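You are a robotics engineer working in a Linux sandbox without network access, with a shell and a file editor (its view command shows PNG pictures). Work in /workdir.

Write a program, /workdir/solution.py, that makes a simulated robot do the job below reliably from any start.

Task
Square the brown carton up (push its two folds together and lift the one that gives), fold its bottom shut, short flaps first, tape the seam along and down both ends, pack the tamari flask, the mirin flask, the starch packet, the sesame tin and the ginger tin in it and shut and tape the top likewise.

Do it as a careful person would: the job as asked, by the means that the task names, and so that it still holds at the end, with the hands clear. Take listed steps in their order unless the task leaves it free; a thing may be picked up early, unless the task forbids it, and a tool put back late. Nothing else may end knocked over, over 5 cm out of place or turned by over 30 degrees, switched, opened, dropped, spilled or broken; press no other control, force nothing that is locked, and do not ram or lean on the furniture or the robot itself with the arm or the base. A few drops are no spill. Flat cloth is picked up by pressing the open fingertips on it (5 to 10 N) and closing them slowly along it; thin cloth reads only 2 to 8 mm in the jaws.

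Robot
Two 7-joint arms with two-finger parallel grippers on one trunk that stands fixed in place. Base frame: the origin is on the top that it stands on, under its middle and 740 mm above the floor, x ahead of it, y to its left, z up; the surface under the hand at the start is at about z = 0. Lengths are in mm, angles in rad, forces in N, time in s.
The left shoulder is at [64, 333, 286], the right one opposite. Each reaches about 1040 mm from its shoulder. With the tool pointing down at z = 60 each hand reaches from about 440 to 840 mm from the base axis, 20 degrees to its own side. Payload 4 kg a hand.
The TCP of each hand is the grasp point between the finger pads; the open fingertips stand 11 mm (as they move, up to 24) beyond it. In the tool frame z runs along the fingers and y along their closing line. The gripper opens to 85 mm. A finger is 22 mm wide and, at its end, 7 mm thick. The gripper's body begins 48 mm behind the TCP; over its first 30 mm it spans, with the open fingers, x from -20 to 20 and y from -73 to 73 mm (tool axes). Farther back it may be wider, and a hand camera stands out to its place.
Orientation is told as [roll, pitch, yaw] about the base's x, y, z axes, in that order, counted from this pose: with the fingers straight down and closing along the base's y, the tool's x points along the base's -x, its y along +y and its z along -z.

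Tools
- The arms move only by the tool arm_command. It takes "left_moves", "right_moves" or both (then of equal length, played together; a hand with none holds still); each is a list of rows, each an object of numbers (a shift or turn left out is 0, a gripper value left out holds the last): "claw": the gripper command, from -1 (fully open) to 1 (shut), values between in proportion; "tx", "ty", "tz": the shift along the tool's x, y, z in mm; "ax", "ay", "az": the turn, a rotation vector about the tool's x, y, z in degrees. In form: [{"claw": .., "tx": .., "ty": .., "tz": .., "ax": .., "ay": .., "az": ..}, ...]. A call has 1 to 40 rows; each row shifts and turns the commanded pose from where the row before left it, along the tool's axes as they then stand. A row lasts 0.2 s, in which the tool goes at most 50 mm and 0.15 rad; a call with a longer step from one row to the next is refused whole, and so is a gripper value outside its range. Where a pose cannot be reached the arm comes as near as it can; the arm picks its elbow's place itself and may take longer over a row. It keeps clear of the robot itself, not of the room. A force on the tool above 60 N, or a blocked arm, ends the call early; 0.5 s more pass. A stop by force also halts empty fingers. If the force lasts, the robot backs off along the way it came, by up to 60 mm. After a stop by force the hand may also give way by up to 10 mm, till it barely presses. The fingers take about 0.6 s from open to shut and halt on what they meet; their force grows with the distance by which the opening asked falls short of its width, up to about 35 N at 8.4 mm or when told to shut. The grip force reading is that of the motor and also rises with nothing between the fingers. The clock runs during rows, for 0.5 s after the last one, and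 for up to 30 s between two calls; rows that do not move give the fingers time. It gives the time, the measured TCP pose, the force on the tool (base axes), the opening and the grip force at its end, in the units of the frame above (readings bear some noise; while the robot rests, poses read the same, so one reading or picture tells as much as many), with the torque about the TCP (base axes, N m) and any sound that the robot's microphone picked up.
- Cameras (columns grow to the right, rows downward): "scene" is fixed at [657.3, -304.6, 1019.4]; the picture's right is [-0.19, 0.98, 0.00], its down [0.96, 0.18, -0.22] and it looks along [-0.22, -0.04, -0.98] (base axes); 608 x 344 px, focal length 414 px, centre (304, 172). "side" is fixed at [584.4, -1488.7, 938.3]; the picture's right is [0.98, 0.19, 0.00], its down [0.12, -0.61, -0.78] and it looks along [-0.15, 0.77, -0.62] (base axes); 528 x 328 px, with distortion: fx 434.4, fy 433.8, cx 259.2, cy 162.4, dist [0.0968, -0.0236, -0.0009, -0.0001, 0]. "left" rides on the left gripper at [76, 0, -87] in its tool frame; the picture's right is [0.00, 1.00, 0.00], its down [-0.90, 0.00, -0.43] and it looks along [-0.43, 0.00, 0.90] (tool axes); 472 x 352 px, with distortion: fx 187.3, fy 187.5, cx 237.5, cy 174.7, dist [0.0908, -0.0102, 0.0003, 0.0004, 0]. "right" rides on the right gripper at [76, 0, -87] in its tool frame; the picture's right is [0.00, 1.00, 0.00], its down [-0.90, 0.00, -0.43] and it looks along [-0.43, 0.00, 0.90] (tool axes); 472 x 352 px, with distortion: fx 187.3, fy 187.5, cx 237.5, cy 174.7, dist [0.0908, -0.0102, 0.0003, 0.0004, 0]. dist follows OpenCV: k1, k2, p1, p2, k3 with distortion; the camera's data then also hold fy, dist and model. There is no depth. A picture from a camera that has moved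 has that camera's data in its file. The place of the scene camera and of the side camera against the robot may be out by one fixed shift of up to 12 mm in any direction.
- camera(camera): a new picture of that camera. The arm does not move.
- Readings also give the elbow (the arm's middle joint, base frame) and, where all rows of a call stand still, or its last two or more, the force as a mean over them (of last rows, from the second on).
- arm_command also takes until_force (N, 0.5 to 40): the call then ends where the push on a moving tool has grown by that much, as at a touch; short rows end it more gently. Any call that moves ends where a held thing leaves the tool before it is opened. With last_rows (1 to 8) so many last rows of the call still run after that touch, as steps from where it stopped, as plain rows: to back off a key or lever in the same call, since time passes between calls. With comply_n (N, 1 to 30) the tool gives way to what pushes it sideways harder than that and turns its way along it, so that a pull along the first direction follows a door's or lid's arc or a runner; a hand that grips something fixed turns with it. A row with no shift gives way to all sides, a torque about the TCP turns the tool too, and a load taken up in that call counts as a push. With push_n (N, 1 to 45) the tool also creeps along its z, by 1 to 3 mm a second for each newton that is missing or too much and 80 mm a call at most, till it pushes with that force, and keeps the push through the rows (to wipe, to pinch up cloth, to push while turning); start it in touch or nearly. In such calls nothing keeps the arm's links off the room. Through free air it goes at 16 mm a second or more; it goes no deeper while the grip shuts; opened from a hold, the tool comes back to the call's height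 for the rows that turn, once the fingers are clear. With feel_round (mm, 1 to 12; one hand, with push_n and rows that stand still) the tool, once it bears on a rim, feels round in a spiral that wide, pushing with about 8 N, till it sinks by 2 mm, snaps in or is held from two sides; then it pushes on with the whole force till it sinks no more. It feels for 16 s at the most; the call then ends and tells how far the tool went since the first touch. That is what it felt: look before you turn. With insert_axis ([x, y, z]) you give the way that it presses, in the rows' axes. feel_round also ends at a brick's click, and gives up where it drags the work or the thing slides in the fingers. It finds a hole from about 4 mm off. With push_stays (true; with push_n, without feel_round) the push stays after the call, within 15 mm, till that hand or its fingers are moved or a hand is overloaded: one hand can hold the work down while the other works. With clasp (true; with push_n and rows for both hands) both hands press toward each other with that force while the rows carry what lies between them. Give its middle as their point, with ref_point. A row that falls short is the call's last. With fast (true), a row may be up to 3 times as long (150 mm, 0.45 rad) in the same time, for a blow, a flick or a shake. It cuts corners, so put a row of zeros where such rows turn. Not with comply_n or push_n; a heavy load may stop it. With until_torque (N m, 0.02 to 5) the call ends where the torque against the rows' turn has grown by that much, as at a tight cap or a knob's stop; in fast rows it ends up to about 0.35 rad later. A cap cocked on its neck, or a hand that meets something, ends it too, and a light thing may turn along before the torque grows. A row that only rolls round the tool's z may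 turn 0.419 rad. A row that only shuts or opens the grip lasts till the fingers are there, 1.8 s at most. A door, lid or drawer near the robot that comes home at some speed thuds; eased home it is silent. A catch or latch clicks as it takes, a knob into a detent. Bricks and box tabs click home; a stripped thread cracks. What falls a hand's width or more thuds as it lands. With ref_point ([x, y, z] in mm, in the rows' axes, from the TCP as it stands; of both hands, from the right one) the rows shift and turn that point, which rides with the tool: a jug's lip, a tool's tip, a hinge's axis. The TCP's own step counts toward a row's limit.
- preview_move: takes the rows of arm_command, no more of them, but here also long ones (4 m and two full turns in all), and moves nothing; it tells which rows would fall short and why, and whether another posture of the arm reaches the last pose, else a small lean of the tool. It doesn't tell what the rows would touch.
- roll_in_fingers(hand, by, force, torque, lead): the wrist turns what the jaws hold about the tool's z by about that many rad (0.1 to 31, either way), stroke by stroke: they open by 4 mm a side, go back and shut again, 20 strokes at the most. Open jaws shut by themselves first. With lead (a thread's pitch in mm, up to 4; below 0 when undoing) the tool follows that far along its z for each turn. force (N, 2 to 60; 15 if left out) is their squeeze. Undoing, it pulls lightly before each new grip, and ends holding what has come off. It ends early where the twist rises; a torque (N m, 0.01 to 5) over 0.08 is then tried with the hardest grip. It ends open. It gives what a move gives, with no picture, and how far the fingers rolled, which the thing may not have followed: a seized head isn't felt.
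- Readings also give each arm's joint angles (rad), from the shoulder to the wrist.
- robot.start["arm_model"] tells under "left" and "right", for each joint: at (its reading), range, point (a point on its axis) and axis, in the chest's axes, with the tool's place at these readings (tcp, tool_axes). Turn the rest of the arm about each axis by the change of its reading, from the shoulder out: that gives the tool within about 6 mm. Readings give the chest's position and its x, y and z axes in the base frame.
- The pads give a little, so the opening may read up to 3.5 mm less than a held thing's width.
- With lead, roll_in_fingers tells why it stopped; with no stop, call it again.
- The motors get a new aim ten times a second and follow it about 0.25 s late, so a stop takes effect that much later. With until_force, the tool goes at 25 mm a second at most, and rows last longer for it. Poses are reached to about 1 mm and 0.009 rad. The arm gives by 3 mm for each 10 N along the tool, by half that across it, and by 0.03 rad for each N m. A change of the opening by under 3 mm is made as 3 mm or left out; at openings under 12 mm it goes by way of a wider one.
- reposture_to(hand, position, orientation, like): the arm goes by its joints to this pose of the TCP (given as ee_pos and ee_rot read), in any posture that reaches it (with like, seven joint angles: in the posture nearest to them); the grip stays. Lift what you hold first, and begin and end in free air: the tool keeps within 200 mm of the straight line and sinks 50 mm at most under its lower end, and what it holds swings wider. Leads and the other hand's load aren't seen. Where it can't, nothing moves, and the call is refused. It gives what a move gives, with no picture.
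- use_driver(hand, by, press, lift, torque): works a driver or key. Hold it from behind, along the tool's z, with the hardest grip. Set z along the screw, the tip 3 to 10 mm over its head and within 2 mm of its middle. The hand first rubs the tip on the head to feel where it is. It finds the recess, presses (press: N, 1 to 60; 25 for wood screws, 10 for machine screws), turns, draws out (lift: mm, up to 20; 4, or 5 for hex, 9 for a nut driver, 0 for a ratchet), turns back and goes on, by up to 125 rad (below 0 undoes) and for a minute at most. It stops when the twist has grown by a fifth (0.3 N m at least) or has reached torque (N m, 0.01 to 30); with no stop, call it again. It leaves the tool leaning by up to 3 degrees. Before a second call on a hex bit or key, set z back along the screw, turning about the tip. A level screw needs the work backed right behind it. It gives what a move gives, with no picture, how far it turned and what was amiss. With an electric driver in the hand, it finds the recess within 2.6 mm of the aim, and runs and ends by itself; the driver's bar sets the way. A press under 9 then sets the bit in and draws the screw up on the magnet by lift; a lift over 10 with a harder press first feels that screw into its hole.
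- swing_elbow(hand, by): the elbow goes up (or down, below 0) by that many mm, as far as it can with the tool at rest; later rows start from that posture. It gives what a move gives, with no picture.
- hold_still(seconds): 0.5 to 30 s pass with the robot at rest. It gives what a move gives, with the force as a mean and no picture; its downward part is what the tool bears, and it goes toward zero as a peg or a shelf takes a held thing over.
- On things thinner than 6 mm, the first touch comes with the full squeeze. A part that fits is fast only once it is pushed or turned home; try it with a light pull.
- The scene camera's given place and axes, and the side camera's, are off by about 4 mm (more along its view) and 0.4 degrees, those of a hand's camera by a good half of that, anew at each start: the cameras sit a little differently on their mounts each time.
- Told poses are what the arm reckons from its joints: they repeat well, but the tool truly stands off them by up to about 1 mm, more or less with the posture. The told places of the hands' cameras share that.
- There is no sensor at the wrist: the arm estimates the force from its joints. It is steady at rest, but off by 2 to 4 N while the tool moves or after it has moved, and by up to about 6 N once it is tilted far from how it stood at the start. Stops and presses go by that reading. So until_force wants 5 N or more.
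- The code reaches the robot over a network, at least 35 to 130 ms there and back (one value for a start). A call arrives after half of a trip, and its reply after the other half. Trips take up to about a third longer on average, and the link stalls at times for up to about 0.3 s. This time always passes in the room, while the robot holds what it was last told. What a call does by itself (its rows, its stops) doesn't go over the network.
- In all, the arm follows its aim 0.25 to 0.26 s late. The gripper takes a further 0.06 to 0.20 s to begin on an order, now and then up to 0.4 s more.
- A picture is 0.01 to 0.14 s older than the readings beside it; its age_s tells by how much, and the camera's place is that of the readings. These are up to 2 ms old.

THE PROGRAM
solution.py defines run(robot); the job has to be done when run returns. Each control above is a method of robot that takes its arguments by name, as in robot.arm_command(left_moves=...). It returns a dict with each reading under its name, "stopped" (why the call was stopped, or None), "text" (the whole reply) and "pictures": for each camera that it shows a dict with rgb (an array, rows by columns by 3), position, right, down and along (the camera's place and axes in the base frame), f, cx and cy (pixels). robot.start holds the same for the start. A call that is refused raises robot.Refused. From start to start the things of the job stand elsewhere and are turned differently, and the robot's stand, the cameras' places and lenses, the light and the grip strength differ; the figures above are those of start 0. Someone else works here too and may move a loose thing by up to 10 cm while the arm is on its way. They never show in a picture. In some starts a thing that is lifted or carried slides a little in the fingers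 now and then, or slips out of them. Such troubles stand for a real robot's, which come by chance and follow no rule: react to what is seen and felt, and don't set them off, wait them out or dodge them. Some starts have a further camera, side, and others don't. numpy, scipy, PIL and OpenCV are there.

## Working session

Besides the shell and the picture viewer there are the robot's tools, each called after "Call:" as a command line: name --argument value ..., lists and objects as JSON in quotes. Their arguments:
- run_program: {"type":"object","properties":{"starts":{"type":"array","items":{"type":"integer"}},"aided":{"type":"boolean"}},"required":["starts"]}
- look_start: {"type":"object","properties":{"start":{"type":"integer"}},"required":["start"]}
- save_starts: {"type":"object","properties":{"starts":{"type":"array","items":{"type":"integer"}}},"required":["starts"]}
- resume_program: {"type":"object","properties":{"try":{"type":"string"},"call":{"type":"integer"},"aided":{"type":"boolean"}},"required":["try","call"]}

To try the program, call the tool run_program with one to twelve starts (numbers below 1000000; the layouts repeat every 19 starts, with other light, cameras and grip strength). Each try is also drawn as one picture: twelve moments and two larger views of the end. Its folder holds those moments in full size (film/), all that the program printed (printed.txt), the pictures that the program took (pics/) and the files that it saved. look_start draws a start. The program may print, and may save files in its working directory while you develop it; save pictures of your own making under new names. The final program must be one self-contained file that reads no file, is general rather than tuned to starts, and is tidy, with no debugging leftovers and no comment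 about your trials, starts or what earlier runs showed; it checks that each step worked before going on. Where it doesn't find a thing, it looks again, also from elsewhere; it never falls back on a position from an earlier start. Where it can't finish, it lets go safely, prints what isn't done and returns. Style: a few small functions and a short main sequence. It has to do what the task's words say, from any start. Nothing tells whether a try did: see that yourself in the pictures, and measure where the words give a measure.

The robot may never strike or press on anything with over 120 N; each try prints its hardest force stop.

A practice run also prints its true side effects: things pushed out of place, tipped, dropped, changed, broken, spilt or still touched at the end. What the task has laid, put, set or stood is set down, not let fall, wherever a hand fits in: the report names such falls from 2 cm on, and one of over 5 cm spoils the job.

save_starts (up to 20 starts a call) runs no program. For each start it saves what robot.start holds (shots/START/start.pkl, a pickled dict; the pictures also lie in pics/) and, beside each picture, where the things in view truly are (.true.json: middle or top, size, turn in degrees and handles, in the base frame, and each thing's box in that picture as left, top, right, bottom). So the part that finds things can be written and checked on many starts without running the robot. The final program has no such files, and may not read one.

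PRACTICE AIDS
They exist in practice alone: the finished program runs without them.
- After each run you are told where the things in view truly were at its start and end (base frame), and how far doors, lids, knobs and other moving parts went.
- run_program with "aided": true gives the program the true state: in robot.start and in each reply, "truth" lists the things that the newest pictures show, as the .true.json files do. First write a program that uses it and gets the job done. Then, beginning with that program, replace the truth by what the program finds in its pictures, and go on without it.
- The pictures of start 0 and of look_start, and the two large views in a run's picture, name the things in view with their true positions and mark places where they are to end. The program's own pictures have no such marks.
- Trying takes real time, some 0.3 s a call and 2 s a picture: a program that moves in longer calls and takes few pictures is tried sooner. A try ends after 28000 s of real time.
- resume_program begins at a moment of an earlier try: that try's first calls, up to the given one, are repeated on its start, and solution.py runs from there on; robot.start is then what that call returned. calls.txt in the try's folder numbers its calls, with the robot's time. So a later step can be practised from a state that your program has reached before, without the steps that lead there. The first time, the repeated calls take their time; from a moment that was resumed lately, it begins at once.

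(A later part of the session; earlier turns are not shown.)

```bash
cd /workdir && ls && wc -l src/*.py && cat src/a_base.py
```

```text
__pycache__
build.sh
data.py
dev.py
dry.py
dv.py
ed.py
lg.sh
lib.py
mont.py
old
pics
plan.py
prog.py
runs
shots
solution.py
src
start0
steps.py
util.py
v
  279 src/a_base.py
  245 src/b_vision.py
  510 src/c_steps.py
 1034 total
"""Square up a flat carton, tape its bottom, pack five goods into it and tape its top.

Lengths are in mm and angles in degrees; poses are 4 x 4 matrices in the table frame, which is
the base frame turned so that x runs along the table and y toward the wall.
"""
from collections import namedtuple
from functools import partial

import cv2
import numpy as np
from scipy.spatial.transform import Rotation

L, R = HANDS = 'left', 'right'
X, Y, Z = np.eye(3)
inv = np.linalg.inv


class Trouble(Exception):
    """A step did not go as planned."""


def check(good, complaint):
    if not good:
        raise Trouble(complaint)


# ---------------------------------------------------------------- geometry

def sin(degrees):
    return np.sin(np.radians(degrees))


def cos(degrees):
    return np.cos(np.radians(degrees))


def unit(vector):
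    return np.asarray(vector, float) / np.linalg.norm(vector)


def pose(point, axes=np.eye(3)):
    frame = np.eye(4)
    frame[:3, :3], frame[:3, 3] = axes, point
    return frame


def shift(*offset):
    return pose(np.ravel(offset))


def turn(axis, degrees):
    return pose(0, Rotation.from_rotvec(axis * np.radians(degrees)).as_matrix())


def spot(x, y, yaw, z=0):
    return shift(x, y, z) @ turn(Z, yaw)


def aim(point, z, x=None, y=None):
    """The frame at a point with this z axis and its x (or y) axis near the one given."""
    z = unit(z)
    x = np.cross(y, z) if x is None else np.asarray(x, float)
    x = unit(x - z * (x @ z))
    return pose(point, np.column_stack([x, np.cross(z, x), z]))


def at(frame, points):
    return np.asarray(points, float) @ frame[:3, :3].T + frame[:3, 3]


def raised(frame, height):
    return shift(0, 0, height) @ frame


def backed(tool, distance):
    return tool @ shift(0, 0, -distance)


def rotation_between(a, b):
    return Rotation.from_matrix(a[:3, :3].T @ b[:3, :3]).as_rotvec()


def blend(a, b, share):
    part = Rotation.from_rotvec(rotation_between(a, b) * share).as_matrix()
    return pose(a[:3, 3] + share * (b[:3, 3] - a[:3, 3]), a[:3, :3] @ part)


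def gap(a, b):
    """Distance and angle between two poses."""
    return np.linalg.norm(a[:3, 3] - b[:3, 3]), np.degrees(np.linalg.norm(rotation_between(a, b)))


def near(a, b, distance, angle):
    return np.all(np.less(gap(a, b), (distance, angle)))


# ---------------------------------------------------------------- arms and hands

BASE = turn(Z, 45)
DOWN = aim(0, -Z, x=X)
CAMERA = aim([76, 0, -87], [-.431, 0, .902], x=Y)
SHOULDER = {L: at(BASE, [60, 330, 286]), R: at(BASE, [60, -330, 286])}
UPPER_ARM, FOREARM, WRIST = 421, 314.4, 309.5
JOINT_RANGE = np.array([3.05, 2.2, 3.05, 2.53, 3.05, 2.04, 3.05])


def tip(width):
    """How far the fingertips stand beyond the TCP at this opening."""
    return 24 - 57 * (1 - np.sqrt(1 - ((width / 2 - 5) / 57) ** 2))


def lean(toward_x, toward_y, spin):
    """Fingers down with the camera at heading spin, and the wrist leaning toward +x and +y."""
    return turn(X, -toward_y) @ turn(Y, toward_x) @ turn(Z, spin) @ DOWN


def slant(heading, angle, spin=0):
    """Fingers slanting toward a heading; the camera is on that side, or spin from it."""
    return turn(Z, heading) @ turn(Y, -angle) @ turn(Z, spin) @ DOWN


def touch(frame, attitude, point, normal=Z, width=0):
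    """The tool pose whose fingertips lie against the plane through a point of the frame."""
    across = np.abs(normal @ attitude[:3, :3])
    stand_off = 10 * across[0] + (width / 2 + 6) * across[1]
    return backed(frame @ shift(point + normal * stand_off) @ attitude, tip(width))


def watch(eye, target, top, tilt):
    """The tool pose whose camera sees the target tilt degrees above the picture's middle."""
    view = aim(eye, np.subtract(target, eye), y=-np.asarray(top, float))
    return view @ turn(X, -tilt) @ inv(CAMERA)


def limbs(hand, tool, swivel=0):
    """Elbow and wrist, from the shoulder, with the elbow swivelled out of its highest place."""
    wrist = at(tool, [0, 0, -WRIST]) - SHOULDER[hand]
    span, along = np.clip(np.linalg.norm(wrist), 110, 735), unit(wrist)
    up = unit(Z - along * along[2])
    foot = (UPPER_ARM ** 2 - FOREARM ** 2 + span ** 2) / (2 * span)
    outward = up * cos(swivel) + np.cross(along, up) * sin(swivel)
    return foot * along + np.sqrt(UPPER_ARM ** 2 - foot ** 2) * outward, wrist


def posture(hand, tool, swivel=0):
    """The joint angles (rad) that put the tool there with the elbow up."""
    elbow, wrist = (point @ BASE[:3, :3] for point in limbs(hand, tool, swivel))
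    q1, q2 = np.arctan2(elbow[1], elbow[0]), np.arccos(elbow[2] / UPPER_ARM)
    if elbow[:2] @ wrist[:2] < 0:
        q1, q2 = q1 - np.copysign(np.pi, q1), -q2
    upper = Rotation.from_euler('ZY', [q1, q2]).as_matrix()
    forearm = unit(wrist - elbow) @ upper
    q3, q4 = np.arctan2(forearm[1], forearm[0]), np.arccos(forearm[2])
    lower = upper @ Rotation.from_euler('ZY', [q3, q4]).as_matrix()
    rest = lower.T @ (inv(BASE) @ tool @ turn(Z, 180))[:3, :3]
    q5, q6, q7 = Rotation.from_matrix(rest).as_euler('ZYZ')
    side = 1 if hand == L else -1
    return np.array([-side * q1, q2, side * q3, q4, side * q5, q6, side * q7])


def reaches(hand, *tools):
    """Whether the arm takes all these poses with some play left in its joints."""
    return all(np.linalg.norm(limbs(hand, tool)[1]) < 725
               and np.all(np.abs(posture(hand, tool)) < JOINT_RANGE - .06) for tool in tools)


def hand_balls(tool, width):
    """Centres and radii of balls that fill the hand."""
    end = tip(width)
    finger = [(x, width / 2 + 3.5, end - z, 4.5) for x in (-6, 6) for z in (4, 12, 20)]
    finger += [(x, width / 2 + 8, end - 32, 8) for x in (-6, 6)]
    finger += [(0, width / 2 + 12, end - 48, 14), (0, width / 5 + 40, -58, 16),
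               (0, width / 8 + 46, -74, 17), (55, 25, -175, 20)]
    body = [(0, 0, -68, 21), (76, 0, -97, 24), (50, 0, -115, 14), (-52, 0, -118, 24)]
    body += [(0, 0, -z, 42) for z in range(100, 320, 35)]
    balls = np.vstack([finger, np.multiply(finger, [1, -1, 1, 1]), body])
    return at(tool, balls[:, :3]), balls[:, 3]


def clearance(hand, tool, width, blocks):
    """The hand's distance from its own arm and from blocks, each a frame on the table and a size."""
    centres, radii = hand_balls(tool, width)
    elbow = limbs(hand, tool)[0]
    arm = SHOULDER[hand] + np.vstack([np.linspace(-250 * Z, 0, 6), np.linspace(0, .8 * elbow, 8)])
    distances = [np.linalg.norm(centres[:, None] - arm, axis=2).min(axis=1) - 65]
    for frame, size in blocks:
        half = np.divide(size, 2)
        outside = np.abs(at(inv(frame), centres) - half * Z) - half
        distances.append(np.linalg.norm(np.maximum(outside, 0), axis=1))
    return (np.array(distances) - radii).min()


class Bot:
    """The robot, steered by poses in the table frame."""

    def __init__(self, robot):
        self.robot, self.state = robot, robot.start
        self.goal = {hand: self.tool(hand) for hand in HANDS}
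        self.carrying = None

    def tool(self, hand):
        axes = Rotation.from_euler('xyz', self.state[hand + '_ee_rot']).as_matrix()
        return BASE @ pose(self.state[hand + '_ee_pos'], axes) @ turn(Y, 180)

    def force(self, hand):
        return BASE[:3, :3] @ self.state[hand + '_force']

    def width(self, hand):
        return self.state[hand + '_gripper_width']

    def call(self, control, **arguments):
        """Use a control, and tell what stopped it short, if anything."""
        try:
            self.state = getattr(self.robot, control)(**arguments)
        except self.robot.Refused as refusal:
            raise Trouble(f'a move was refused: {refusal}')
        stop = self.state['stopped'] or ('out of reach' in self.state['text'] and 'out of reach')
        if stop or 'push_n' in arguments:
            self.goal.update({hand: self.tool(hand) for hand in HANDS
                              if self.state['stopped'] or hand + '_moves' in arguments})
        return stop

    def move(self, left=None, right=None, jaws=None, step=45, swing=8, wait=0, **options):
        """Play a pose or a list of poses on each hand; jaws holds new openings by hand."""
        paths = {hand: list(np.reshape(path, (-1, 4, 4)))
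                 for hand, path in zip(HANDS, (left, right)) if path is not None}
        tracks = {hand: [self.goal[hand]] for hand in paths}
        for stations in zip(*paths.values()):
            legs = [(track, track[-1], end) for track, end in zip(tracks.values(), stations)]
            count = max(int(max(np.divide(gap(a, b), (step, swing))) + .999) for _, a, b in legs)
            for track, a, b in legs:
                track += [blend(a, b, share) for share in np.linspace(0, 1, max(count, 1) + 1)[1:]]
        for track in tracks.values():
            track += [track[-1]] * wait
        for first in range(0, len(track) - 1, 40):
            parts = {hand: track[first:first + 41] for hand, track in tracks.items()}
            self.goal.update({hand: part[-1] for hand, part in parts.items()})
            moves = {hand + '_moves': rows(part, (jaws or {}).get(hand)) for hand, part in parts.items()}
            stop = self.call('arm_command', **moves, **options)
            if stop and 'left the tool' in stop and not self.carrying:
                return self.move(**{hand: path[-1] for hand, path in paths.items()},
                                 jaws=jaws, step=step, **options)
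            check(not stop, stop)

    def go(self, hand, path, width=None, **options):
        self.move(**{hand: path}, jaws={hand: width}, **options)

    def grip(self, hand, width):
        self.go(hand, self.goal[hand], width)

    def grip_both(self, left, right):
        self.move(self.goal[L], self.goal[R], {L: left, R: right}, wait=3)

    def travel(self, hand, tool, swivel=0):
        """Go through free air by the joints, into the elbow-up posture."""
        if near(self.goal[hand], tool, .1, .1):
            return
        target = inv(BASE) @ tool @ turn(Y, 180)
        self.goal[hand] = tool
        stop = self.call('reposture_to', hand=hand, position=target[:3, 3].tolist(),
                         orientation=Rotation.from_matrix(target[:3, :3]).as_euler('xyz').tolist(),
                         like=posture(hand, tool, swivel).tolist())
        check(not stop, stop)

    def look(self, camera):
        picture = self.robot.camera(camera=camera)['pictures'][camera]
        return View(picture, [(self.tool(hand), self.width(hand)) for hand in HANDS])


def rows(track, width):
    """The arm_command rows that lead along a list of poses."""
    result = []
    for a, b in zip(track, track[1:]):
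        step = *(inv(a) @ b)[:3, 3], *np.degrees(rotation_between(a, b))
        result.append(dict(zip(('tx', 'ty', 'tz', 'ax', 'ay', 'az'), map(float, step))))
    if width is not None:
        result[0]['claw'] = float(np.clip(1 - 2 * width / 85, -1, 1))
    return result
```

```bash
cd /workdir && cat src/b_vision.py
```

```text
# ---------------------------------------------------------------- seeing

def tones(rgb):
    """Lightness and two colour differences; exposure and colour cast only add constants to them."""
    mix = np.float32([[.15, 1, 0], [.3, -1, -1], [.05, 0, 1]])
    return np.log(np.asarray(rgb, np.float32) + 15) @ mix


def blur(image, sigma):
    return cv2.GaussianBlur(image, (0, 0), sigma)


class View:
    """A picture, read at points of the room."""

    def __init__(self, picture, hands):
        self.picture, self.layers = picture, {}
        axes = np.column_stack([picture[axis] for axis in ('right', 'down', 'along')])
        self.frame = BASE @ pose(picture['position'], axes)
        self.eye = self.frame[:3, 3]
        self.tones = tones(picture['rgb'])
        self.free = np.ones(self.tones.shape[:2], np.float32)
        for tool, width in hands:
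            self.mask(*hand_balls(tool, width))
        slopes = blur(np.log(picture['rgb'].astype(np.float32) + 15), .7)
        gx, gy = (cv2.Sobel(slopes, -1, *order, scale=1 / 8) for order in ((1, 0), (0, 1)))
        strength = np.sqrt((gx * gx + gy * gy).sum(axis=2) + 1e-9)
        doubled = np.dstack([(gx * gx - gy * gy).sum(axis=2), (2 * gx * gy).sum(axis=2)])
        self.edges = doubled * (self.free / strength / (blur(strength, 3) + .02))[..., None]

    def mask(self, centres, radii):
        """Blank out what these balls hide."""
        depths = at(inv(self.frame), centres)[:, 2]
        for pixel, radius, depth in zip(self.pixels(centres, pose(0)), radii, depths):
            if depth > radius + 30:
                cv2.circle(self.free, pixel.astype(int).tolist(), int((radius + 5) * self.picture['f'] / depth), 0, -1)

    def pixels(self, points, frames):
        """Columns and rows of points, for each of the frames that they may belong to."""
        picture, to_camera = self.picture, (inv(self.frame) @ frames).astype(np.float32)
        flat = np.reshape(points, (-1, 3)).astype(np.float32)
        x, y, z = np.moveaxis(to_camera[..., :3, :3] @ flat.T + to_camera[..., :3, 3:], -2, 0)
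        x, y = x / np.maximum(z, 1), y / np.maximum(z, 1)
        k1, k2 = np.float32(picture.get('dist', (0, 0))[:2])
        square = np.minimum(x * x + y * y, 4)
        scale = picture['f'] * (1 + k1 * square + k2 * square ** 2)
        pixels = np.stack([x * scale + picture['cx'], y * scale + picture['cy']], axis=-1)
        return pixels.reshape(*np.shape(frames)[:-2], *np.shape(points)[:-1], 2).astype(np.float32)

    def read(self, layer, pixels, sigma=.5):
        """A layer's values at pixels, blurred by about sigma pixels; zero outside the picture."""
        key = layer, round(2 * np.log2(max(sigma, .5)))
        if key not in self.layers:
            self.layers[key] = blur(getattr(self, layer), 2 ** (key[1] / 2))
        table = pixels.reshape(-1, pixels.shape[-2], 2)
        values = [cv2.remap(self.layers[key], table[first:first + 30000], None, cv2.INTER_LINEAR)
                  for first in range(0, len(table), 30000)]
        return np.concatenate(values).reshape(*pixels.shape[:-1], -1)

    def spread(self, frames, length):
        """How many pixels a length takes up at the frames' place."""
        return length * self.picture['f'] / np.linalg.norm(frames[:, :3, 3].mean(axis=0) - self.eye)

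    def edge_fit(self, lines, frames, slack):
        """For each frame and each short line, how clearly an edge runs along it."""
        start, end = (self.pixels(lines[..., index, :], frames) for index in (0, 1))
        dx, dy = np.moveaxis(end - start, -1, 0)
        seen = self.read('edges', (start + end) / 2, self.spread(frames, slack))
        along = seen[..., 0] * (dy * dy - dx * dx) - seen[..., 1] * 2 * dx * dy
        return np.tanh(along / (dx * dx + dy * dy + .05))

    def colour_fit(self, look, frames, slack):
        """For each frame, the correlation of the tones seen at a look's spots with its own."""
        pixels = self.pixels(look.spots, frames)
        seen, weights = self.read('tones', pixels, self.spread(frames, slack)), self.read('free', pixels)[..., 0] * look.weights
        total = weights.sum(axis=1) + 1e-6
        means = np.einsum('fs,fsc->fc', weights, seen), weights @ look.tones
        both, own, other = (np.einsum('fs,fsc,fsc->f', weights, a, np.broadcast_to(b, seen.shape), optimize=False)
                            for a, b in ((seen, look.tones), (seen, seen), (np.broadcast_to(look.tones, seen.shape), look.tones)))
        both, own, other = (value - (means[i] * means[j]).sum(axis=1) / total for value, i, j in ((both, 0, 1), (own, 0, 0), (other, 1, 1)))
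        return both / np.sqrt(np.maximum((own + .1 * other) * other, 1e-3)) * np.minimum(1, 1.25 * total / look.weights.sum())


def around(reach, step, swing, notch):
    """A grid of slides and turns in the x-y plane."""
    slides, turns = (size * np.arange(-round(span / size), round(span / size) + 1) for span, size in ((reach, step), (swing, notch)))
    frames = np.tile([turn(Z, angle) for angle in turns], (len(slides), len(slides), 1, 1, 1))
    frames[..., 0, 3], frames[..., 1, 3] = slides[:, None, None], slides[:, None]
    return frames.reshape(-1, 4, 4)


def best_frame(rate, middle, reach, step, swing, notch):
    """The best rated frame near a given one, and its rating; the leaders of each round go on to a finer one."""
    frames = middle @ around(reach, step, swing, notch)
    while True:
        ratings = rate(frames, step / 3)
        leaders = np.argsort(-ratings)[:len(frames) // 80 + 4]
        if step < .5:
            return frames[leaders[0]], ratings[leaders[0]]
        step, notch = step * .55, notch * .55
        frames = (frames[leaders, None] @ around(step, step, notch, notch)).reshape(-1, 4, 4)


def trace(corners, spacing):
    """Short lines, as pairs of points, spread along a chain of corners."""
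    corners, lines = np.asarray(corners, float), []
    for a, b in zip(corners, corners[1:]):
        count = max(1, round(np.linalg.norm(b - a) / spacing))
        lines += [a + (b - a) * (index + .5) / count + np.outer([-1, 1], unit(b - a)) for index in range(count)]
    return np.array(lines)


def oblong(x0, x1, y0, y1):
    return [(x0, y0), (x1, y0), (x1, y1), (x0, y1)]


def disc(x, y, radius):
    return [(x + radius * cos(angle), y + radius * sin(angle)) for angle in range(0, 360, 15)]


Look = namedtuple('Look', 'lines spots tones weights cell trust')
GREY, LABEL, KRAFT, RED = (170, 170, 170), (205, 205, 195), (150, 115, 75), (175, 50, 50)


def painted(cell, trust, *faces, floor=0):
    """How a thing looks from above: faces (outline, height, colour) painted in turn over the table.

    It is sampled once a cell, and trust tells how much its colours count beside its edges.
    """
    spots, colours, weights, lines = [], [], [], []
    for x, y in around(12 * cell, cell, 0, 1)[:, :2, 3]:
        depths = [cv2.pointPolygonTest(np.float32(outline), (x, y), True) for outline, _, _ in faces]
        layers = [(floor, GREY, .25)] + [(*face[1:], 1) for face, depth in zip(faces, depths) if depth > 0]
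        if max(depths) > -1.5 * cell:
            height, colour, weight = layers[-1]
            spots, colours, weights = spots + [(x, y, height)], colours + [colour], weights + [weight]
    for outline, height, _ in faces:
        spacing = min(cell, cv2.arcLength(np.float32(outline), True) / 22)
        lines.append(trace([(*corner, height) for corner in (*outline, outline[0])], spacing))
    return Look(np.vstack(lines), np.array(spots), tones(colours), np.float32(weights), cell, trust)


def flask(body, cap):
    neck = [(23, -13), (39, -7.5), (39, 7.5), (23, 13)]
    return painted(6.7, 1.2, (neck, 22, body), (oblong(-54, 23.5, -16, 16), 28, body),
                   (oblong(-44.5, 16, -11, 11), 33, LABEL), (oblong(39.5, 54, -10, 10), 22, cap))


def tin(radius, height, body):
    return painted(6, 1.2, (disc(0, 0, radius), height, body), (oblong(-17, 17, -10, 10), height, LABEL))


LOOKS = {'tamari flask': flask((40, 30, 30), RED),
         'mirin flask': flask((180, 140, 45), LABEL),
         'starch packet': painted(8, .25, (oblong(-37, 37, -21, 21), 36, (180, 140, 90))),
         'sesame tin': tin(22.5, 38, (55, 125, 90)),
         'ginger tin': tin(21.5, 40, (210, 115, 60)),
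         'carton': painted(20, .5, (oblong(-167, -33, -117, 117), 7, KRAFT),
                           (oblong(-27, 167, -120, 120), 13, KRAFT), (oblong(-170, 170, -48, 48), 12, KRAFT)),
         'tape gun': painted(14, .8, (oblong(-150, -23, -28, -8), 13, RED), (disc(36.5, 9.5, 53.5), 26, (185, 120, 55)),
                             (disc(36.5, 9.5, 38.5), 26, RED), (disc(142, -50.5, 11.5), 26, (45, 45, 45)), floor=-29)}


def locate(views, name, middle, reach):
    """The frame of a thing that lies within reach of the middle, however it is turned, or None."""
    def rate(frames, slack):
        return np.mean([view.edge_fit(look.lines, frames, slack).mean(axis=1)
                        + view.colour_fit(look, frames, slack) * look.trust for view in views], axis=0)

    look = LOOKS[name]
    frame, rating = best_frame(rate, middle, reach, min(1.4 * look.cell, 20), 180, 20)
    NOTE.append(rating - .55 - .4 * look.trust)
    return frame if rating > .55 + .4 * look.trust else None
NOTE=[]

def locate_held_gun(view, expected):
    """The frame of the tape gun in the jaws, between which it can only slide and turn sideways."""
    def rate(frames, slack):
        return view.edge_fit(lines, frames, slack).mean(axis=1)

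    hub = shift(36, 0, 26) @ turn(X, 90)
    lines = at(inv(hub), LOOKS['tape gun'].lines)
    frame, rating = best_frame(rate, expected @ hub, 24, 2, 16, 2)
    NOTE.append(rating)
    return frame @ inv(hub) if rating > .3 else None


# The standing carton's frame lies under its middle, x along the seam. Flap angles count inward
# from upright and are listed for the sides +x, -x, +y and -y.

Box = namedtuple('Box', 'frame flaps')


def panel(top, side, angle=None):
    """The corners of a flap at an angle, or without one of the wall under it."""
    distance, half, fold = (102, 70, top - 6) if side < 2 else (72, 100, top - 2)
    hinge = turn(Z, (0, 180, 90, -90)[side]) @ shift(distance, 0, fold)
    if angle is None:
        return at(hinge, [(2, y * (half + 2), z) for y, z in ((-1, 0), (-1, -fold), (1, -fold), (1, 0))])
    return at(hinge @ turn(Y, -angle), [(0, y * (half - 2), z) for y, z in ((-1, 0), (-1, 72), (1, 72), (1, 0))])


def in_sight(points, eye, panels):
    """Which points no panel hides from the eye."""
    free = np.ones(points.shape[:-1], bool)
    for a, b, _, d in panels:
        axes = inv(np.column_stack([b - a, d - a, unit(np.cross(b - a, d - a))]))
        source, ends = axes @ (eye - a), (points - a) @ axes.T
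        hits = source + (ends - source) * source[2] / (source[2] - ends[..., 2:] + 1e-9)
        free &= (ends[..., 2] * np.sign(source[2]) > -3) | (np.abs(hits[..., :2] - .5).max(axis=-1) > .5)
    return free


def locate_box(views, expected, top, flaps):
    """The standing carton with the angles of its upper flaps, or None."""
    def sighted(outlines, others):
        """The lines of some alternative outlines, and per view which of them can be seen."""
        lines = np.array([trace(outline, 15) for outline in outlines])
        shown = [in_sight(lines.mean(axis=2), at(inv(frame), view.eye), others)
                 & (view.read('free', view.pixels(lines.mean(axis=2), frame))[..., 0] > .5) for view in views]
        return lines, shown

    def support(lines, shown, frames, slack):
        return sum((view.edge_fit(lines, frames, slack) * seen).sum(axis=-1) for view, seen in zip(views, shown))

    def flap_choices(side, changes):
        others = walls + [panel(top, other, flaps[other]) for other in range(4) if other != side]
        return sighted([panel(top, side, flaps[side] + change) for change in changes], others)

    def rate(frames, slack):
        total = sum(support(*part, frames, slack).max(axis=1) for part in parts)
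        return total / (sum(np.mean(shown, axis=1).sum() for _, shown in parts) + 20)

    walls, flaps, frame = [panel(top, side) for side in range(4)], list(flaps), expected
    for reach, step, swing, play in ((110, 11, 28, [0]), (12, 4, 6, range(-9, 10, 3)), (4, 2, 2, range(-4, 5, 2))):
        panels = walls + [panel(top, side, flaps[side]) for side in range(4)]
        parts = [sighted([wall], panels) for wall in walls] + [flap_choices(side, play) for side in range(4)]
        frame, rating = best_frame(rate, frame, reach, step, swing, step / 2)
        for side in (2, 3) if min(flaps[2:]) > 45 else (2, 3, 0, 1):
            changes = np.arange(-90, 91, 2) - flaps[side]
            fits = support(*flap_choices(side, changes), frame[None], step / 3)[0]
            flaps[side] += changes[np.argmax(fits - np.abs(changes) / 15)]
    NOTE.append(rating)
    return Box(frame, tuple(flaps)) if rating > .35 else None
```

```bash
cd /workdir && cat src/c_steps.py
```

```text
# ---------------------------------------------------------------- finding things

OPENING, WORK, LANDING = spot(230, 225, 105), spot(250, 145, 120), spot(265, 160, 85)
LOOKOUT = {L: watch([130, 340, 430], [235, 150, 90], -Z, 10),
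           R: watch([430, 60, 430], [235, 150, 90], -Z, 10)}
AREAS = {'carton': shift(800, -50, 0), 'tape gun': shift(1030, 0, 29), 'goods': shift(560, -20, 0)}
REST = shift(-30, 270, 400) @ lean(0, 0, 90)


def survey(bot, names):
    """Where these things lie on the table."""
    area, found = AREAS.get(names[0], AREAS['goods']), dict.fromkeys(names)
    bot.grip(R, 85)
    for stations, reach in ((((-110, -80), (50, 10)), 250), (((-120, 60), (20, -130)), 340)):
        views = []
        for x, y in stations:
            eye = at(area, [x, y, 0]) * [1, 1, 0] + 470 * Z
            bot.travel(R, toward_shoulder(watch(eye, at(area, [x / 2, y / 2 + 10, 0]), Y, 12)))
            views.append(bot.look(R))
        found = {name: locate(views, name, area, reach) if frame is None else frame for name, frame in found.items()}
        missing = [name for name in names if found[name] is None]
        if not missing:
            return found
    raise Trouble('cannot find the ' + ', the '.join(missing))


def close_in(bot, name, frame, hover):
    """Bring the right hand to hover(frame) until its camera finds the thing where it is expected."""
    for _ in range(4):
        bot.travel(R, hover(frame))
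        seen = locate([bot.look(R)], name, frame, 110)
        if seen is not None and gap(seen, frame)[0] < 15:
            if not near(hover(seen), hover(frame), 40, 15):
                bot.travel(R, hover(seen))
            return seen
        frame = survey(bot, [name])[name] if seen is None else seen
    raise Trouble(f'cannot make out the {name} from close by')


def find_box(bot, expected, top, flaps, hands=(R, L)):
    """The standing carton and the angles of its upper flaps, seen by the hands that are free."""
    for rise in (0, 70):
        for hand in hands:
            bot.grip(hand, 85)
            bot.travel(hand, raised(LOOKOUT[hand], rise))
        box = locate_box([bot.look(hand) for hand in hands], expected, top, flaps)
        if box:
            return box
    raise Trouble('cannot find the standing carton')


# ---------------------------------------------------------------- squaring up
# The flat carton's frame lies under its middle, y pointing from the bottom flaps to the top flaps.

UPSIDE_DOWN, UPRIGHT = 169, 100  # heights of the standing carton's upper folds


def pinch(hinge, along=0, slope=0):
    """The tool pose that pinches a flap; the hinge's y axis runs out along the flap."""
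    return hinge @ shift(along, 55, 0) @ turn(Z, slope) @ aim(0, -Y, x=X)


def lying_flap(flat, angle):
    """Hinge of the flat carton's upper long bottom flap."""
    return flat @ shift(70, -48, 11) @ turn(X, 180 - angle)


def standing_flap(frame, side, corner, angle):
    """Hinge of a long bottom flap when the carton stands on its top flaps, opened to a corner angle."""
    middle = side * (70 * np.array([cos(corner), sin(corner), 0]) + 2 * Y) + UPSIDE_DOWN * Z
    return frame @ shift(middle) @ turn(Z, 90 - 90 * side) @ turn(X, 90 - angle)


def raise_flap(bot):
    """Hold the flat carton down with one finger and bend a bottom flap up with the other."""
    def straddle(flat, roll, width, press):
        for x in (60, 35, 10, -10):
            def tool(roll):
                return flat @ shift(x, -41, 13 - press) @ turn(X, -roll) @ aim([0, -width / 2, tip(width)], -Z, x=X)
            if reaches(R, raised(tool(-5), 60), tool(55), backed(tool(55), 30)) or x < 0:
                return tool(roll)

    def hover(flat):
        return toward_shoulder(raised(straddle(flat, -5, 85, 0), 150))

    flat = close_in(bot, 'carton', survey(bot, ['carton'])['carton'], hover)
    bot.go(R, [straddle(flat, -5, 85, -5), straddle(flat, -5, 85, 6)], step=20)
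    bot.go(R, straddle(flat, -5, 78, 6), 74, wait=2)
    for roll, squeeze, width, press in ((12, 74, 77, 8), (25, 70, 75, 9), (40, 66, 72, 8), (55, 62, 68, 6)):
        end = straddle(flat, roll, width, press)
        bot.go(R, [blend(bot.goal[R], end, .5), end], squeeze, swing=4)
    bot.go(R, straddle(flat, 55, 85, -3), 85, wait=3)
    bot.go(R, [backed(bot.goal[R], 30), hover(flat)])
    return close_in(bot, 'carton', flat, hover)


def toward_shoulder(tool):
    """The pose, drawn in toward the right shoulder as far as the arm's reach asks."""
    wrist = limbs(R, tool)[1]
    return shift(-unit(wrist) * max(0, np.linalg.norm(wrist) - 715)) @ tool


def take_carton(bot, flat):
    """Pinch the raised flap; gives the hand's pose against the flap's hinge."""
    def steps(angle, along, slope):
        grasp = pinch(lying_flap(flat, angle), along, slope)
        return backed(grasp, 45), grasp

    choices = [(angle, along, slope) for angle in (30, 40, 50, 62)
               for slope in (0, 15, 28) for along in (0, -40, -75)]
    choice = next((c for c in choices if reaches(R, *steps(*c))), None)
    check(choice, 'the carton lies out of reach')
    before, grasp = steps(*choice)
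    bot.grip(R, min(85, 144 * sin(choice[0] - 26) + 18))
    bot.travel(R, toward_shoulder(raised(before, 70)))
    bot.go(R, before)
    bot.go(R, grasp, step=15)
    bot.grip(R, 0)
    check(2 < bot.width(R) < 6, 'the flap is not between the fingers')
    bot.carrying = 'carton'
    return pinch(np.eye(4), *choice[1:])


def stand_carton(bot, grasp):
    """Carry the flat carton over the goods and stand it on its top flaps in front of both arms."""
    hinge = standing_flap(OPENING, -1, 2, 28)
    way = [spot(x, y, yaw, 255) @ turn(X, 90) @ grasp
           for x, y, yaw in ((680, -120, -10), (490, 20, -35), (330, 150, -65))]
    lying = bot.goal[R] @ inv(grasp)
    hanging = aim([*lying[:2, 3], 255], np.cross(lying[:3, 0], Z), y=Z)
    bot.go(R, [toward_shoulder(pose(blend(lying, hanging, rise)[:3, 3], blend(lying, hanging, share)[:3, :3]) @ grasp)
               for rise, share in ((.15, .05), (.6, .4), (1, 1))])
    for tool in (*way, raised(hinge @ grasp, 60)):
        bot.travel(R, tool)
    bot.go(R, hinge @ grasp, step=15)
    check(bot.width(R) > 2, 'the carton slipped out of the fingers')
    bot.carrying = None
    bot.grip(R, 13)
    bot.go(R, pinch(hinge), step=10, swing=4)
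    bot.grip(R, 0)
    check(2 < bot.width(R) < 6, 'the flap is not between the fingers')


def unfold(bot):
    """Bring the two folds together until the corners are overbent, so that they stay square."""
    def hands(stations):
        return ([pinch(standing_flap(frame, 1, corner, 3), -70) for frame, corner in stations],
                [pinch(standing_flap(frame, -1, corner, 28)) for frame, corner in stations])

    grasp = pinch(standing_flap(OPENING, 1, 2, 0), -70)
    bot.grip(L, 20)
    bot.travel(L, raised(grasp, 60))
    bot.go(L, grasp, step=15)
    bot.grip(L, 0)
    check(2 < bot.width(L) < 6, 'the second flap is not between the fingers')
    bot.move(*hands([(OPENING, corner) for corner in np.linspace(2, 135, 20)]), step=10, wait=10)
    bot.move(*hands([(OPENING, corner) for corner in np.linspace(135, 90, 8)]), step=10)
    bot.move(*hands([(raised(blend(OPENING, WORK, share), 4 * sin(180 * share)), 90)
                     for share in np.linspace(0, 1, 6)]), step=10)
    bot.grip_both(20, 20)
    bot.move(backed(bot.goal[L], 70), backed(bot.goal[R], 70), step=20)


def square_up(bot):
    bot.go(L, pose([240, 220, 380], bot.goal[L][:3, :3]))
    bot.travel(L, REST)
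    stand_carton(bot, take_carton(bot, raise_flap(bot)))
    unfold(bot)
    return find_box(bot, WORK, UPSIDE_DOWN, (0, 0, 0, -26))


# ---------------------------------------------------------------- folding the flaps

HOLDING = slant(302, 26, 180)  # the left hand's attitude on the shut flaps


def fold_short_flaps(bot, box, top):
    """Overbend both short flaps at once, so that they stay nearly shut and the carton in place."""
    path = ((-28, 91, 0), (-28, 48, 0), (10, 46, .3), (35, 28, .7), (50, 1, 1), (52, -37, 1), (50, 1, 1), (50, 101, 1))
    left, right = ([touch(box.frame, lean(x * share, y * share, spin), [side * (102 - inward), 0, top + z], 0 * Z)
                    for inward, z, share in path] for side, x, y, spin in ((1, 25, 0, 0), (-1, -7, -4, 180)))
    bot.grip_both(0, 0)
    bot.travel(R, right[0])
    bot.travel(L, left[0], swivel=15)
    bot.move(left[1:5], right[1:5], step=12, wait=2)
    bot.move(left[5], right[5], step=8, wait=10)
    bot.move(left[6:], right[6:], step=20)
    box = find_box(bot, box.frame, top, (70, 70, *box.flaps[2:]))
    check(min(box.flaps[:2]) > 45, 'a short flap did not fold')
    return box


def on_flap(frame, top, side, attitude, x, angle, radius, off=0):
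    """Fingertips against the outside of a long flap, at a radius from its fold."""
    normal = np.array([0, side * cos(angle), sin(angle)])
    point = np.array([x, side * (72 - radius * sin(angle)), top - 2 + radius * cos(angle)])
    return touch(frame, attitude, point + (2 + off) * normal, normal)


def fold_long_flaps(bot, box, top):
    """Fold the long flaps over the short ones, and leave the left hand holding both down."""
    def left(angle, radius, off=0):
        return on_flap(box.frame, top, 1, HOLDING, -20, angle, radius, off)

    def right(angle, radius, off=0):
        return on_flap(box.frame, top, -1, slant(38, 33), 35, angle, radius, off)

    def on_short_flaps(z):
        return touch(box.frame, slant(90, 15), [0, -36, top + z], width=85)

    first, second = box.flaps[2:]
    bot.grip_both(0, 85)
    bot.travel(L, left(first, 105, 4))
    bot.travel(R, on_short_flaps(100))
    bot.move([left(first, 64, 12)] * 2, [on_short_flaps(23), on_short_flaps(-30)], step=20)
    sweep = [left(angle, 63 - angle / 4) for angle in np.linspace(first, 90, 16)]
    bot.go(L, [*sweep, left(90, 40, -4)], step=6, wait=2)
    bot.go(R, [on_short_flaps(18), on_short_flaps(100)], 85, step=20)
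    bot.go(R, right(second, 105, 14), 0)
    sweep = [right(angle, 52 - angle / 20) for angle in np.linspace(second, 90, 12)]
    bot.go(R, [right(second, 55, 12), *sweep, right(90, 47, -4)], step=12, wait=2)
    bot.go(L, touch(box.frame, HOLDING, [-55, 0, top + 1], width=65), 65, step=8, wait=2)
    bot.go(L, touch(box.frame, HOLDING, [-55, 0, top - 5], width=65), step=8, wait=2)
    bot.go(R, touch(box.frame, slant(38, 33), [40, -45, top + 110]))
    box = find_box(bot, box.frame, top, (90, 90, 90, 90), hands=[R])
    check(min(box.flaps[2:]) > 75, 'a long flap is not shut')
    return box


# ---------------------------------------------------------------- taping
# The gun's frame lies in its middle, x from the handle to the roller, z along the roll's axle.

ROLLER = np.array([142, -50.5, 0])
GUN_GRASP = shift(-55, -17, -3.5) @ turn(Y, -39) @ DOWN
GUN_AT_HAND = spot(950, -25, 90, 29)
GUN_AIRBORNE = spot(800, -20, 90, 200) @ GUN_GRASP
TAIL = 46  # how far the tape runs down each end


def slide_gun(bot, gun, goal):
    """Press two fingertips on the roll and slide the gun over the table."""
    def on_roll(frame, z):
        return touch(frame, slant(-90, np.clip((frame[0, 3] - 930) / 5, 15, 52)), [38, -12, 25 + z], width=70)

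    gun = close_in(bot, 'tape gun', gun, lambda frame: toward_shoulder(on_roll(frame, 130)))
    bot.go(R, on_roll(gun, 15), 70)
    bot.go(R, on_roll(gun, -10), step=6, wait=2)
    bot.go(R, [on_roll(blend(gun, goal, share), -10) for share in np.linspace(0, 1, 16)], step=15, wait=2)
    bot.go(R, toward_shoulder(on_roll(goal, 130)), 85)
    seen = locate([bot.look(R)], 'tape gun', goal, 110)
    check(seen is not None and near(seen, goal, 25, 15), 'the tape gun did not slide into place')
    return seen


def fetch_gun(bot):
    """Take the gun by its handle; gives the place that it was taken from."""
    gun = survey(bot, ['tape gun'])['tape gun']
    if bot.gun_home is None:
        bot.gun_home = gun
    if not reaches(R, gun @ GUN_GRASP, backed(gun @ GUN_GRASP, 60)):
        gun = slide_gun(bot, gun, GUN_AT_HAND)
    gun = close_in(bot, 'tape gun', gun, lambda frame: toward_shoulder(raised(backed(frame @ GUN_GRASP, 60), 70)))
    bot.go(R, backed(gun @ GUN_GRASP, 60), 55)
    bot.go(R, gun @ GUN_GRASP, step=10)
    bot.grip(R, 0)
    check(18 < bot.width(R) < 27, 'the handle of the tape gun is not between the fingers')
    bot.carrying = 'tape gun'
    bot.go(R, raised(bot.goal[R], 20), step=10)
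    bot.go(R, GUN_AIRBORNE)
    return gun


def gun_grasp(bot):
    """The tool's pose in the frame of the gun that it holds."""
    gun = locate_held_gun(bot.look(R), bot.tool(R) @ inv(GUN_GRASP))
    check(gun is not None and bot.width(R) > 18, 'the tape gun slipped in the fingers')
    return inv(gun) @ bot.tool(R)


def stow_gun(bot, gun):
    over_goods = pose([520, 40, 300], blend(bot.goal[R], GUN_AIRBORNE, .4)[:3, :3])
    bot.go(R, [over_goods, GUN_AIRBORNE])
    grasp = gun @ gun_grasp(bot)
    bot.go(R, raised(grasp, 25))
    bot.go(R, grasp, step=5)
    bot.carrying = None
    bot.grip(R, 55)
    bot.go(R, [backed(grasp, 60), toward_shoulder(raised(backed(grasp, 60), 120))])


def run_tape(bot, frame, top):
    """Roll the tape up the far end, along the seam and down the near end, and cut it off."""
    def tool(x, z, slope):
        """The roller's middle at x and z from the middle of the top, the handle raised by slope."""
        return frame @ shift(x, 0, top + z) @ turn(Y, slope) @ aim(0, -Y, x=X) @ shift(-ROLLER) @ grasp

    def roll(*stations, step=5, **options):
        path = []
        for a, b in zip(stations, stations[1:]):
            count = int(max(np.hypot(b[0] - a[0], b[1] - a[1]) / step, abs(b[2] - a[2]) / 2)) + 1
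            path += [tool(*station) for station in np.linspace(a, b, count + 1)[1:]]
        bot.go(R, path, **options)

    def hold(x, y, z):
        return touch(frame, HOLDING, [x, y, top + z], width=85)

    grasp = GUN_GRASP
    ready = tool(125, 60, 80)
    bot.go(R, [pose([420, 120, 380], blend(bot.goal[R], ready, .7)[:3, :3]), ready])
    grasp = gun_grasp(bot)
    roll((125, 60, 80), (127, 30, 82), (127, -TAIL, 82), step=20)
    roll((127, -TAIL, 82), (101, -TAIL, 82), step=3, wait=2)
    roll((101, -TAIL, 82), (101, -5, 82), (98, 3, 82), (60, 2, 80))
    bot.go(L, [hold(-55, 0, 30), hold(40, 105, 70)], 85)
    roll((60, 2, 80), (-15, -1, 55), (-90, -4, 30.5))
    bot.go(L, [hold(45, 0, 30), hold(45, 0, -6)], step=15)
    roll((-90, -4, 30.5), (-105, -3, 30), (-112, -3, 30), (-117, -8, 30), (-117, -16, 30), step=3)
    press = dict(push_n=7, insert_axis=(frame[:3, 0] @ bot.goal[R][:3, :3]).tolist())
    bot.go(R, bot.goal[R], wait=4, **press)
    bot.go(R, raised(bot.goal[R], 16 - TAIL), step=4, **press)
    x, _, z = at(inv(frame) @ bot.goal[R] @ inv(grasp), ROLLER) - top * Z
    roll((x, z, 30), (x, z, 54))
    roll((x, z, 54), (x - 40, z, 54), (-170, 60, 50), step=20)
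    bot.go(L, hold(45, 40, 150), 85)


def seal(bot, box, top):
    """Fold the upper flaps, short ones first, and tape the seam."""
    box = fold_long_flaps(bot, fold_short_flaps(bot, box, top), top)
    gun = fetch_gun(bot)
    run_tape(bot, box.frame, top)
    stow_gun(bot, gun)
    box = find_box(bot, box.frame, top, (90, 90, 90, 90))
    bot.travel(R, box.frame @ watch([-205, -80, top + 130], [-100, 0, top - 30], -Z, 15))
    check(is_taped([bot.look(hand) for hand in HANDS], box, top), 'the tape does not hold the seam')
    return box


def return_gun(bot):
    gun = survey(bot, ['tape gun'])['tape gun']
    if not near(gun, bot.gun_home, 20, 15):
        slide_gun(bot, gun, bot.gun_home)


# ---------------------------------------------------------------- turning over and packing

Good = namedtuple('Good', 'size slot attitude')
GOODS = {'tamari flask': Good((108, 33, 33), (72, -8, 8), lean(-25, 0, 90)),
         'mirin flask': Good((108, 33, 33), (31, -8, 8), lean(0, 0, 90)),
         'starch packet': Good((75, 45, 36), (-63, -8, 8), lean(25, 0, 90)),
         'sesame tin': Good((45, 45, 38), (-19, 33, 4), lean(0, -20, 0)),
         'ginger tin': Good((43, 43, 40), (-19, -33, 4), lean(0, 20, 0))}
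BACK_OF_TABLE = shift(800, 190, 0) @ turn(X, -27) @ shift(0, 50, 0), (720, 100, 300)


def turn_over(bot, box):
    """Clasp the carton between the left fingertips and the open right hand, and roll it over them."""
    def hands(middle, left_lean, right_lean, roll, off):
        edge = np.sign(90 - right_lean) * 10 * (1 - sin(right_lean))
        return (touch(middle, lean(-20, left_lean, 90), [0, 74 + off, -10 * sin(left_lean)], Y),
                touch(middle @ turn(Y, roll), lean(0, -right_lean, 90), [0, -74 - off, edge], -Y, 60))

    def follow(*stations, off=-4, **options):
        path = [stations[0]]
        for a, b in zip(stations, stations[1:]):
            change = np.subtract(b[1:], a[1:])
            count = int(max(gap(a[0], b[0])[0] / 25, *np.abs(change) / 5)) + 1
            path += [(blend(a[0], b[0], share), *a[1:] + share * change) for share in np.linspace(0, 1, count + 1)[1:]]
        bot.move(*zip(*[hands(*station, off) for station in path]), **options)

    start, aloft, end = raised(box.frame, 89), spot(295, 110, 68, 205), raised(LANDING, 80)
    bot.grip_both(0, 60)
    for hand, tool, height in zip(HANDS, hands(start, 20, 17, 0, 15), (110, 150)):
        bot.travel(hand, raised(tool, height))
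    follow((start, 20, 17, 0), off=15)
    follow((start, 20, 17, 0), step=4, wait=2)
    follow((start, 20, 17, 0), (raised(start, 60), 20, 17, 0), (blend(raised(start, 110), aloft, .7), 22, 30, 0),
           (aloft, 34, 65, 25))
    follow((aloft, 34, 65, 25), (aloft, 34, 90, 90), (aloft, 34, 115, 155))
    follow((aloft, 34, 115, 155), (blend(aloft, end, .3), 26, 140, 180), (raised(end, 15), 20, 155, 180))
    follow((end, 20, 155, 180), step=4, wait=1)
    follow((end, 20, 155, 180), off=20, step=10)
    follow((raised(end, 130), 20, 155, 180), off=20)
    return find_box(bot, LANDING, UPRIGHT, (0, 0, 0, 0))


def shove(bot, box, goal, top=UPRIGHT):
    """Slide the open carton over the table by its short flaps."""
    def hands(frame, z):
        return [touch(frame, lean(0, 0, 180 + 90 * side), [102 * side, 0, top + z]) for side in (1, -1)]

    if near(box.frame, goal, 12, 4):
        return box
    bot.grip_both(40, 40)
    for hand, tool in zip((R, L), hands(box.frame, 100)[::-1]):
        bot.travel(hand, tool)
    bot.move(*hands(box.frame, 30), step=20)
    bot.grip_both(0, 0)
    bot.move(*zip(*[hands(blend(box.frame, goal, share), 32) for share in np.linspace(0, 1, 8)]), step=12, wait=2)
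    bot.move(*hands(goal, 30), {L: 25, R: 25}, wait=2)
    bot.move(*hands(goal, 100))
    return find_box(bot, goal, top, box.flaps)


def bend_long_flaps(bot, path, **options):
    """Lead the fingertips of both hands along mirrored paths at the long flaps."""
    left, right = ([touch(frame, lean(-12 * (side > 0), 11 * side, 90 + 90 * side), point * [1, side, 1], normal * [1, side, 1])
                    for frame, point, normal in path] for side in (1, -1))
    bot.grip_both(0, 0)
    bot.travel(R, right[0])
    bot.travel(L, left[0])
    bot.move(left[1:-2], right[1:-2], step=12, wait=5)
    bot.move(left[-2:], right[-2:], step=20)


def splay(bot, box):
    """Bend the long flaps outward, out of the packing hand's way."""
    def inside(angle, radius, off=2):
        normal = np.array([0, -cos(angle), sin(angle)])
        return box.frame, np.array([0, 72 + radius * sin(angle), 98 + radius * cos(angle)]) + off * normal, normal

    angles = [*range(0, 106, 7), 105, 105, 105, *range(91, 48, -14)]
    bend_long_flaps(bot, [inside(0, 110, 8), inside(0, 52, 8), *[inside(a, 52) for a in angles],
                          inside(35, 52), inside(35, 130)])
    box = find_box(bot, box.frame, UPRIGHT, (*box.flaps[:2], -54, -54))
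    check(max(box.flaps[2:]) < -35, 'the long flaps did not stay open')
    return box


def unsplay(bot, box):
    """Stand the long flaps up again."""
    def outside(angle, off=0, up=0):
        return box.frame, np.array([0, 74 + 72 * sin(angle) + off, 80 + 72 * cos(angle) + up]), Y

    bend_long_flaps(bot, [outside(62, 14, 90), outside(62, 14), *[outside(a) for a in np.linspace(62, 0, 10)],
                          outside(0, 15), outside(0, 15, 60)])
    return find_box(bot, box.frame, UPRIGHT, (*box.flaps[:2], -16, -16))


def choose_grasp(name, frame, blocks):
    """The most upright grasp across a good that the arm reaches and that keeps clear of the blocks."""
    length, width, height = GOODS[name].size
    choices = []
    for yaw in range(0, 360, 180 if length > width else 30):
        for pitch in (0, 8, -8, 16, -16, 24, -24, 32, -32):
            tool = backed(frame @ spot(0, 0, yaw, height - 18) @ turn(Y, pitch) @ DOWN, tip(width))
            if reaches(R, tool, backed(tool, 50), raised(tool, 110)):
                room = clearance(R, tool, width + 20, blocks)
                choices.append((abs(pitch) / 8 + max(0, 10 - room) / 3 + abs(posture(R, tool)[6]) / 10, tool))
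    check(choices, f'the {name} lies out of reach')
    return min(choices, key=lambda choice: choice[0])[1]


def pick(bot, name, things, box):
    blocks = [(frame, GOODS[other].size) for other, frame in things.items() if other != name]
    blocks += [(box.frame, (218, 282, 150)), BACK_OF_TABLE]
    width = GOODS[name].size[1]
    frame = close_in(bot, name, things[name], lambda f: raised(choose_grasp(name, f, blocks), 110))
    grasp = choose_grasp(name, frame, blocks)
    bot.go(R, backed(grasp, 50), width + 20)
    bot.go(R, grasp, step=15)
    bot.grip(R, 0)
    check(abs(bot.width(R) - width) < 6, f'the {name} is not between the fingers')
    bot.carrying = name
    bot.go(R, raised(grasp, 210))


def put(bot, name, box):
    """Lower the good onto its slot, the hand leaning away from the nearest wall."""
    def tool(frame):
        slope = gap(pose(0), aim(0, -attitude[:3, 2], x=X))[1]
        middle = np.add(slot, [0, 0, height / 2 * cos(slope) + width / 2 * sin(slope)])
        return backed(frame @ shift(middle) @ attitude, height / 2 - 18 + tip(width))

    (_, width, height), slot, attitude = GOODS[name]
    bot.travel(R, backed(tool(box.frame), 215))
    box = locate_box([bot.look(hand) for hand in HANDS], box.frame, UPRIGHT, box.flaps) or box
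    check(bot.width(R) > width - 6, f'the {name} slipped out of the fingers')
    bot.go(R, [backed(tool(box.frame), 200), backed(tool(box.frame), 25)], step=25)
    bot.go(R, tool(box.frame), step=5, wait=2)
    bot.carrying = None
    bot.grip(R, width + 7)
    bot.go(R, backed(bot.goal[R], 30), step=8)
    bot.go(R, backed(bot.goal[R], 170))
    check(is_inside(bot.look(R), name, box), f'the {name} is not in the carton')
    return box


def pack(bot, box):
    things = survey(bot, list(GOODS))
    nearest = min(frame[0, 3] for frame in things.values())
    box = splay(bot, shove(bot, box, spot(np.clip(nearest - 210, 185, 265), 175, 85)))
    bot.travel(L, REST)
    for name in GOODS:
        pick(bot, name, things, box)
        box = put(bot, name, box)
        del things[name]
    return shove(bot, unsplay(bot, find_box(bot, box.frame, UPRIGHT, box.flaps)), WORK)


def run(robot):
    bot = Bot(robot)
    bot.gun_home = None
    box = square_up(bot)
    box = seal(bot, box, UPSIDE_DOWN)
    box = turn_over(bot, box)
    box = pack(bot, box)
    seal(bot, box, UPRIGHT)
    return_gun(bot)
```

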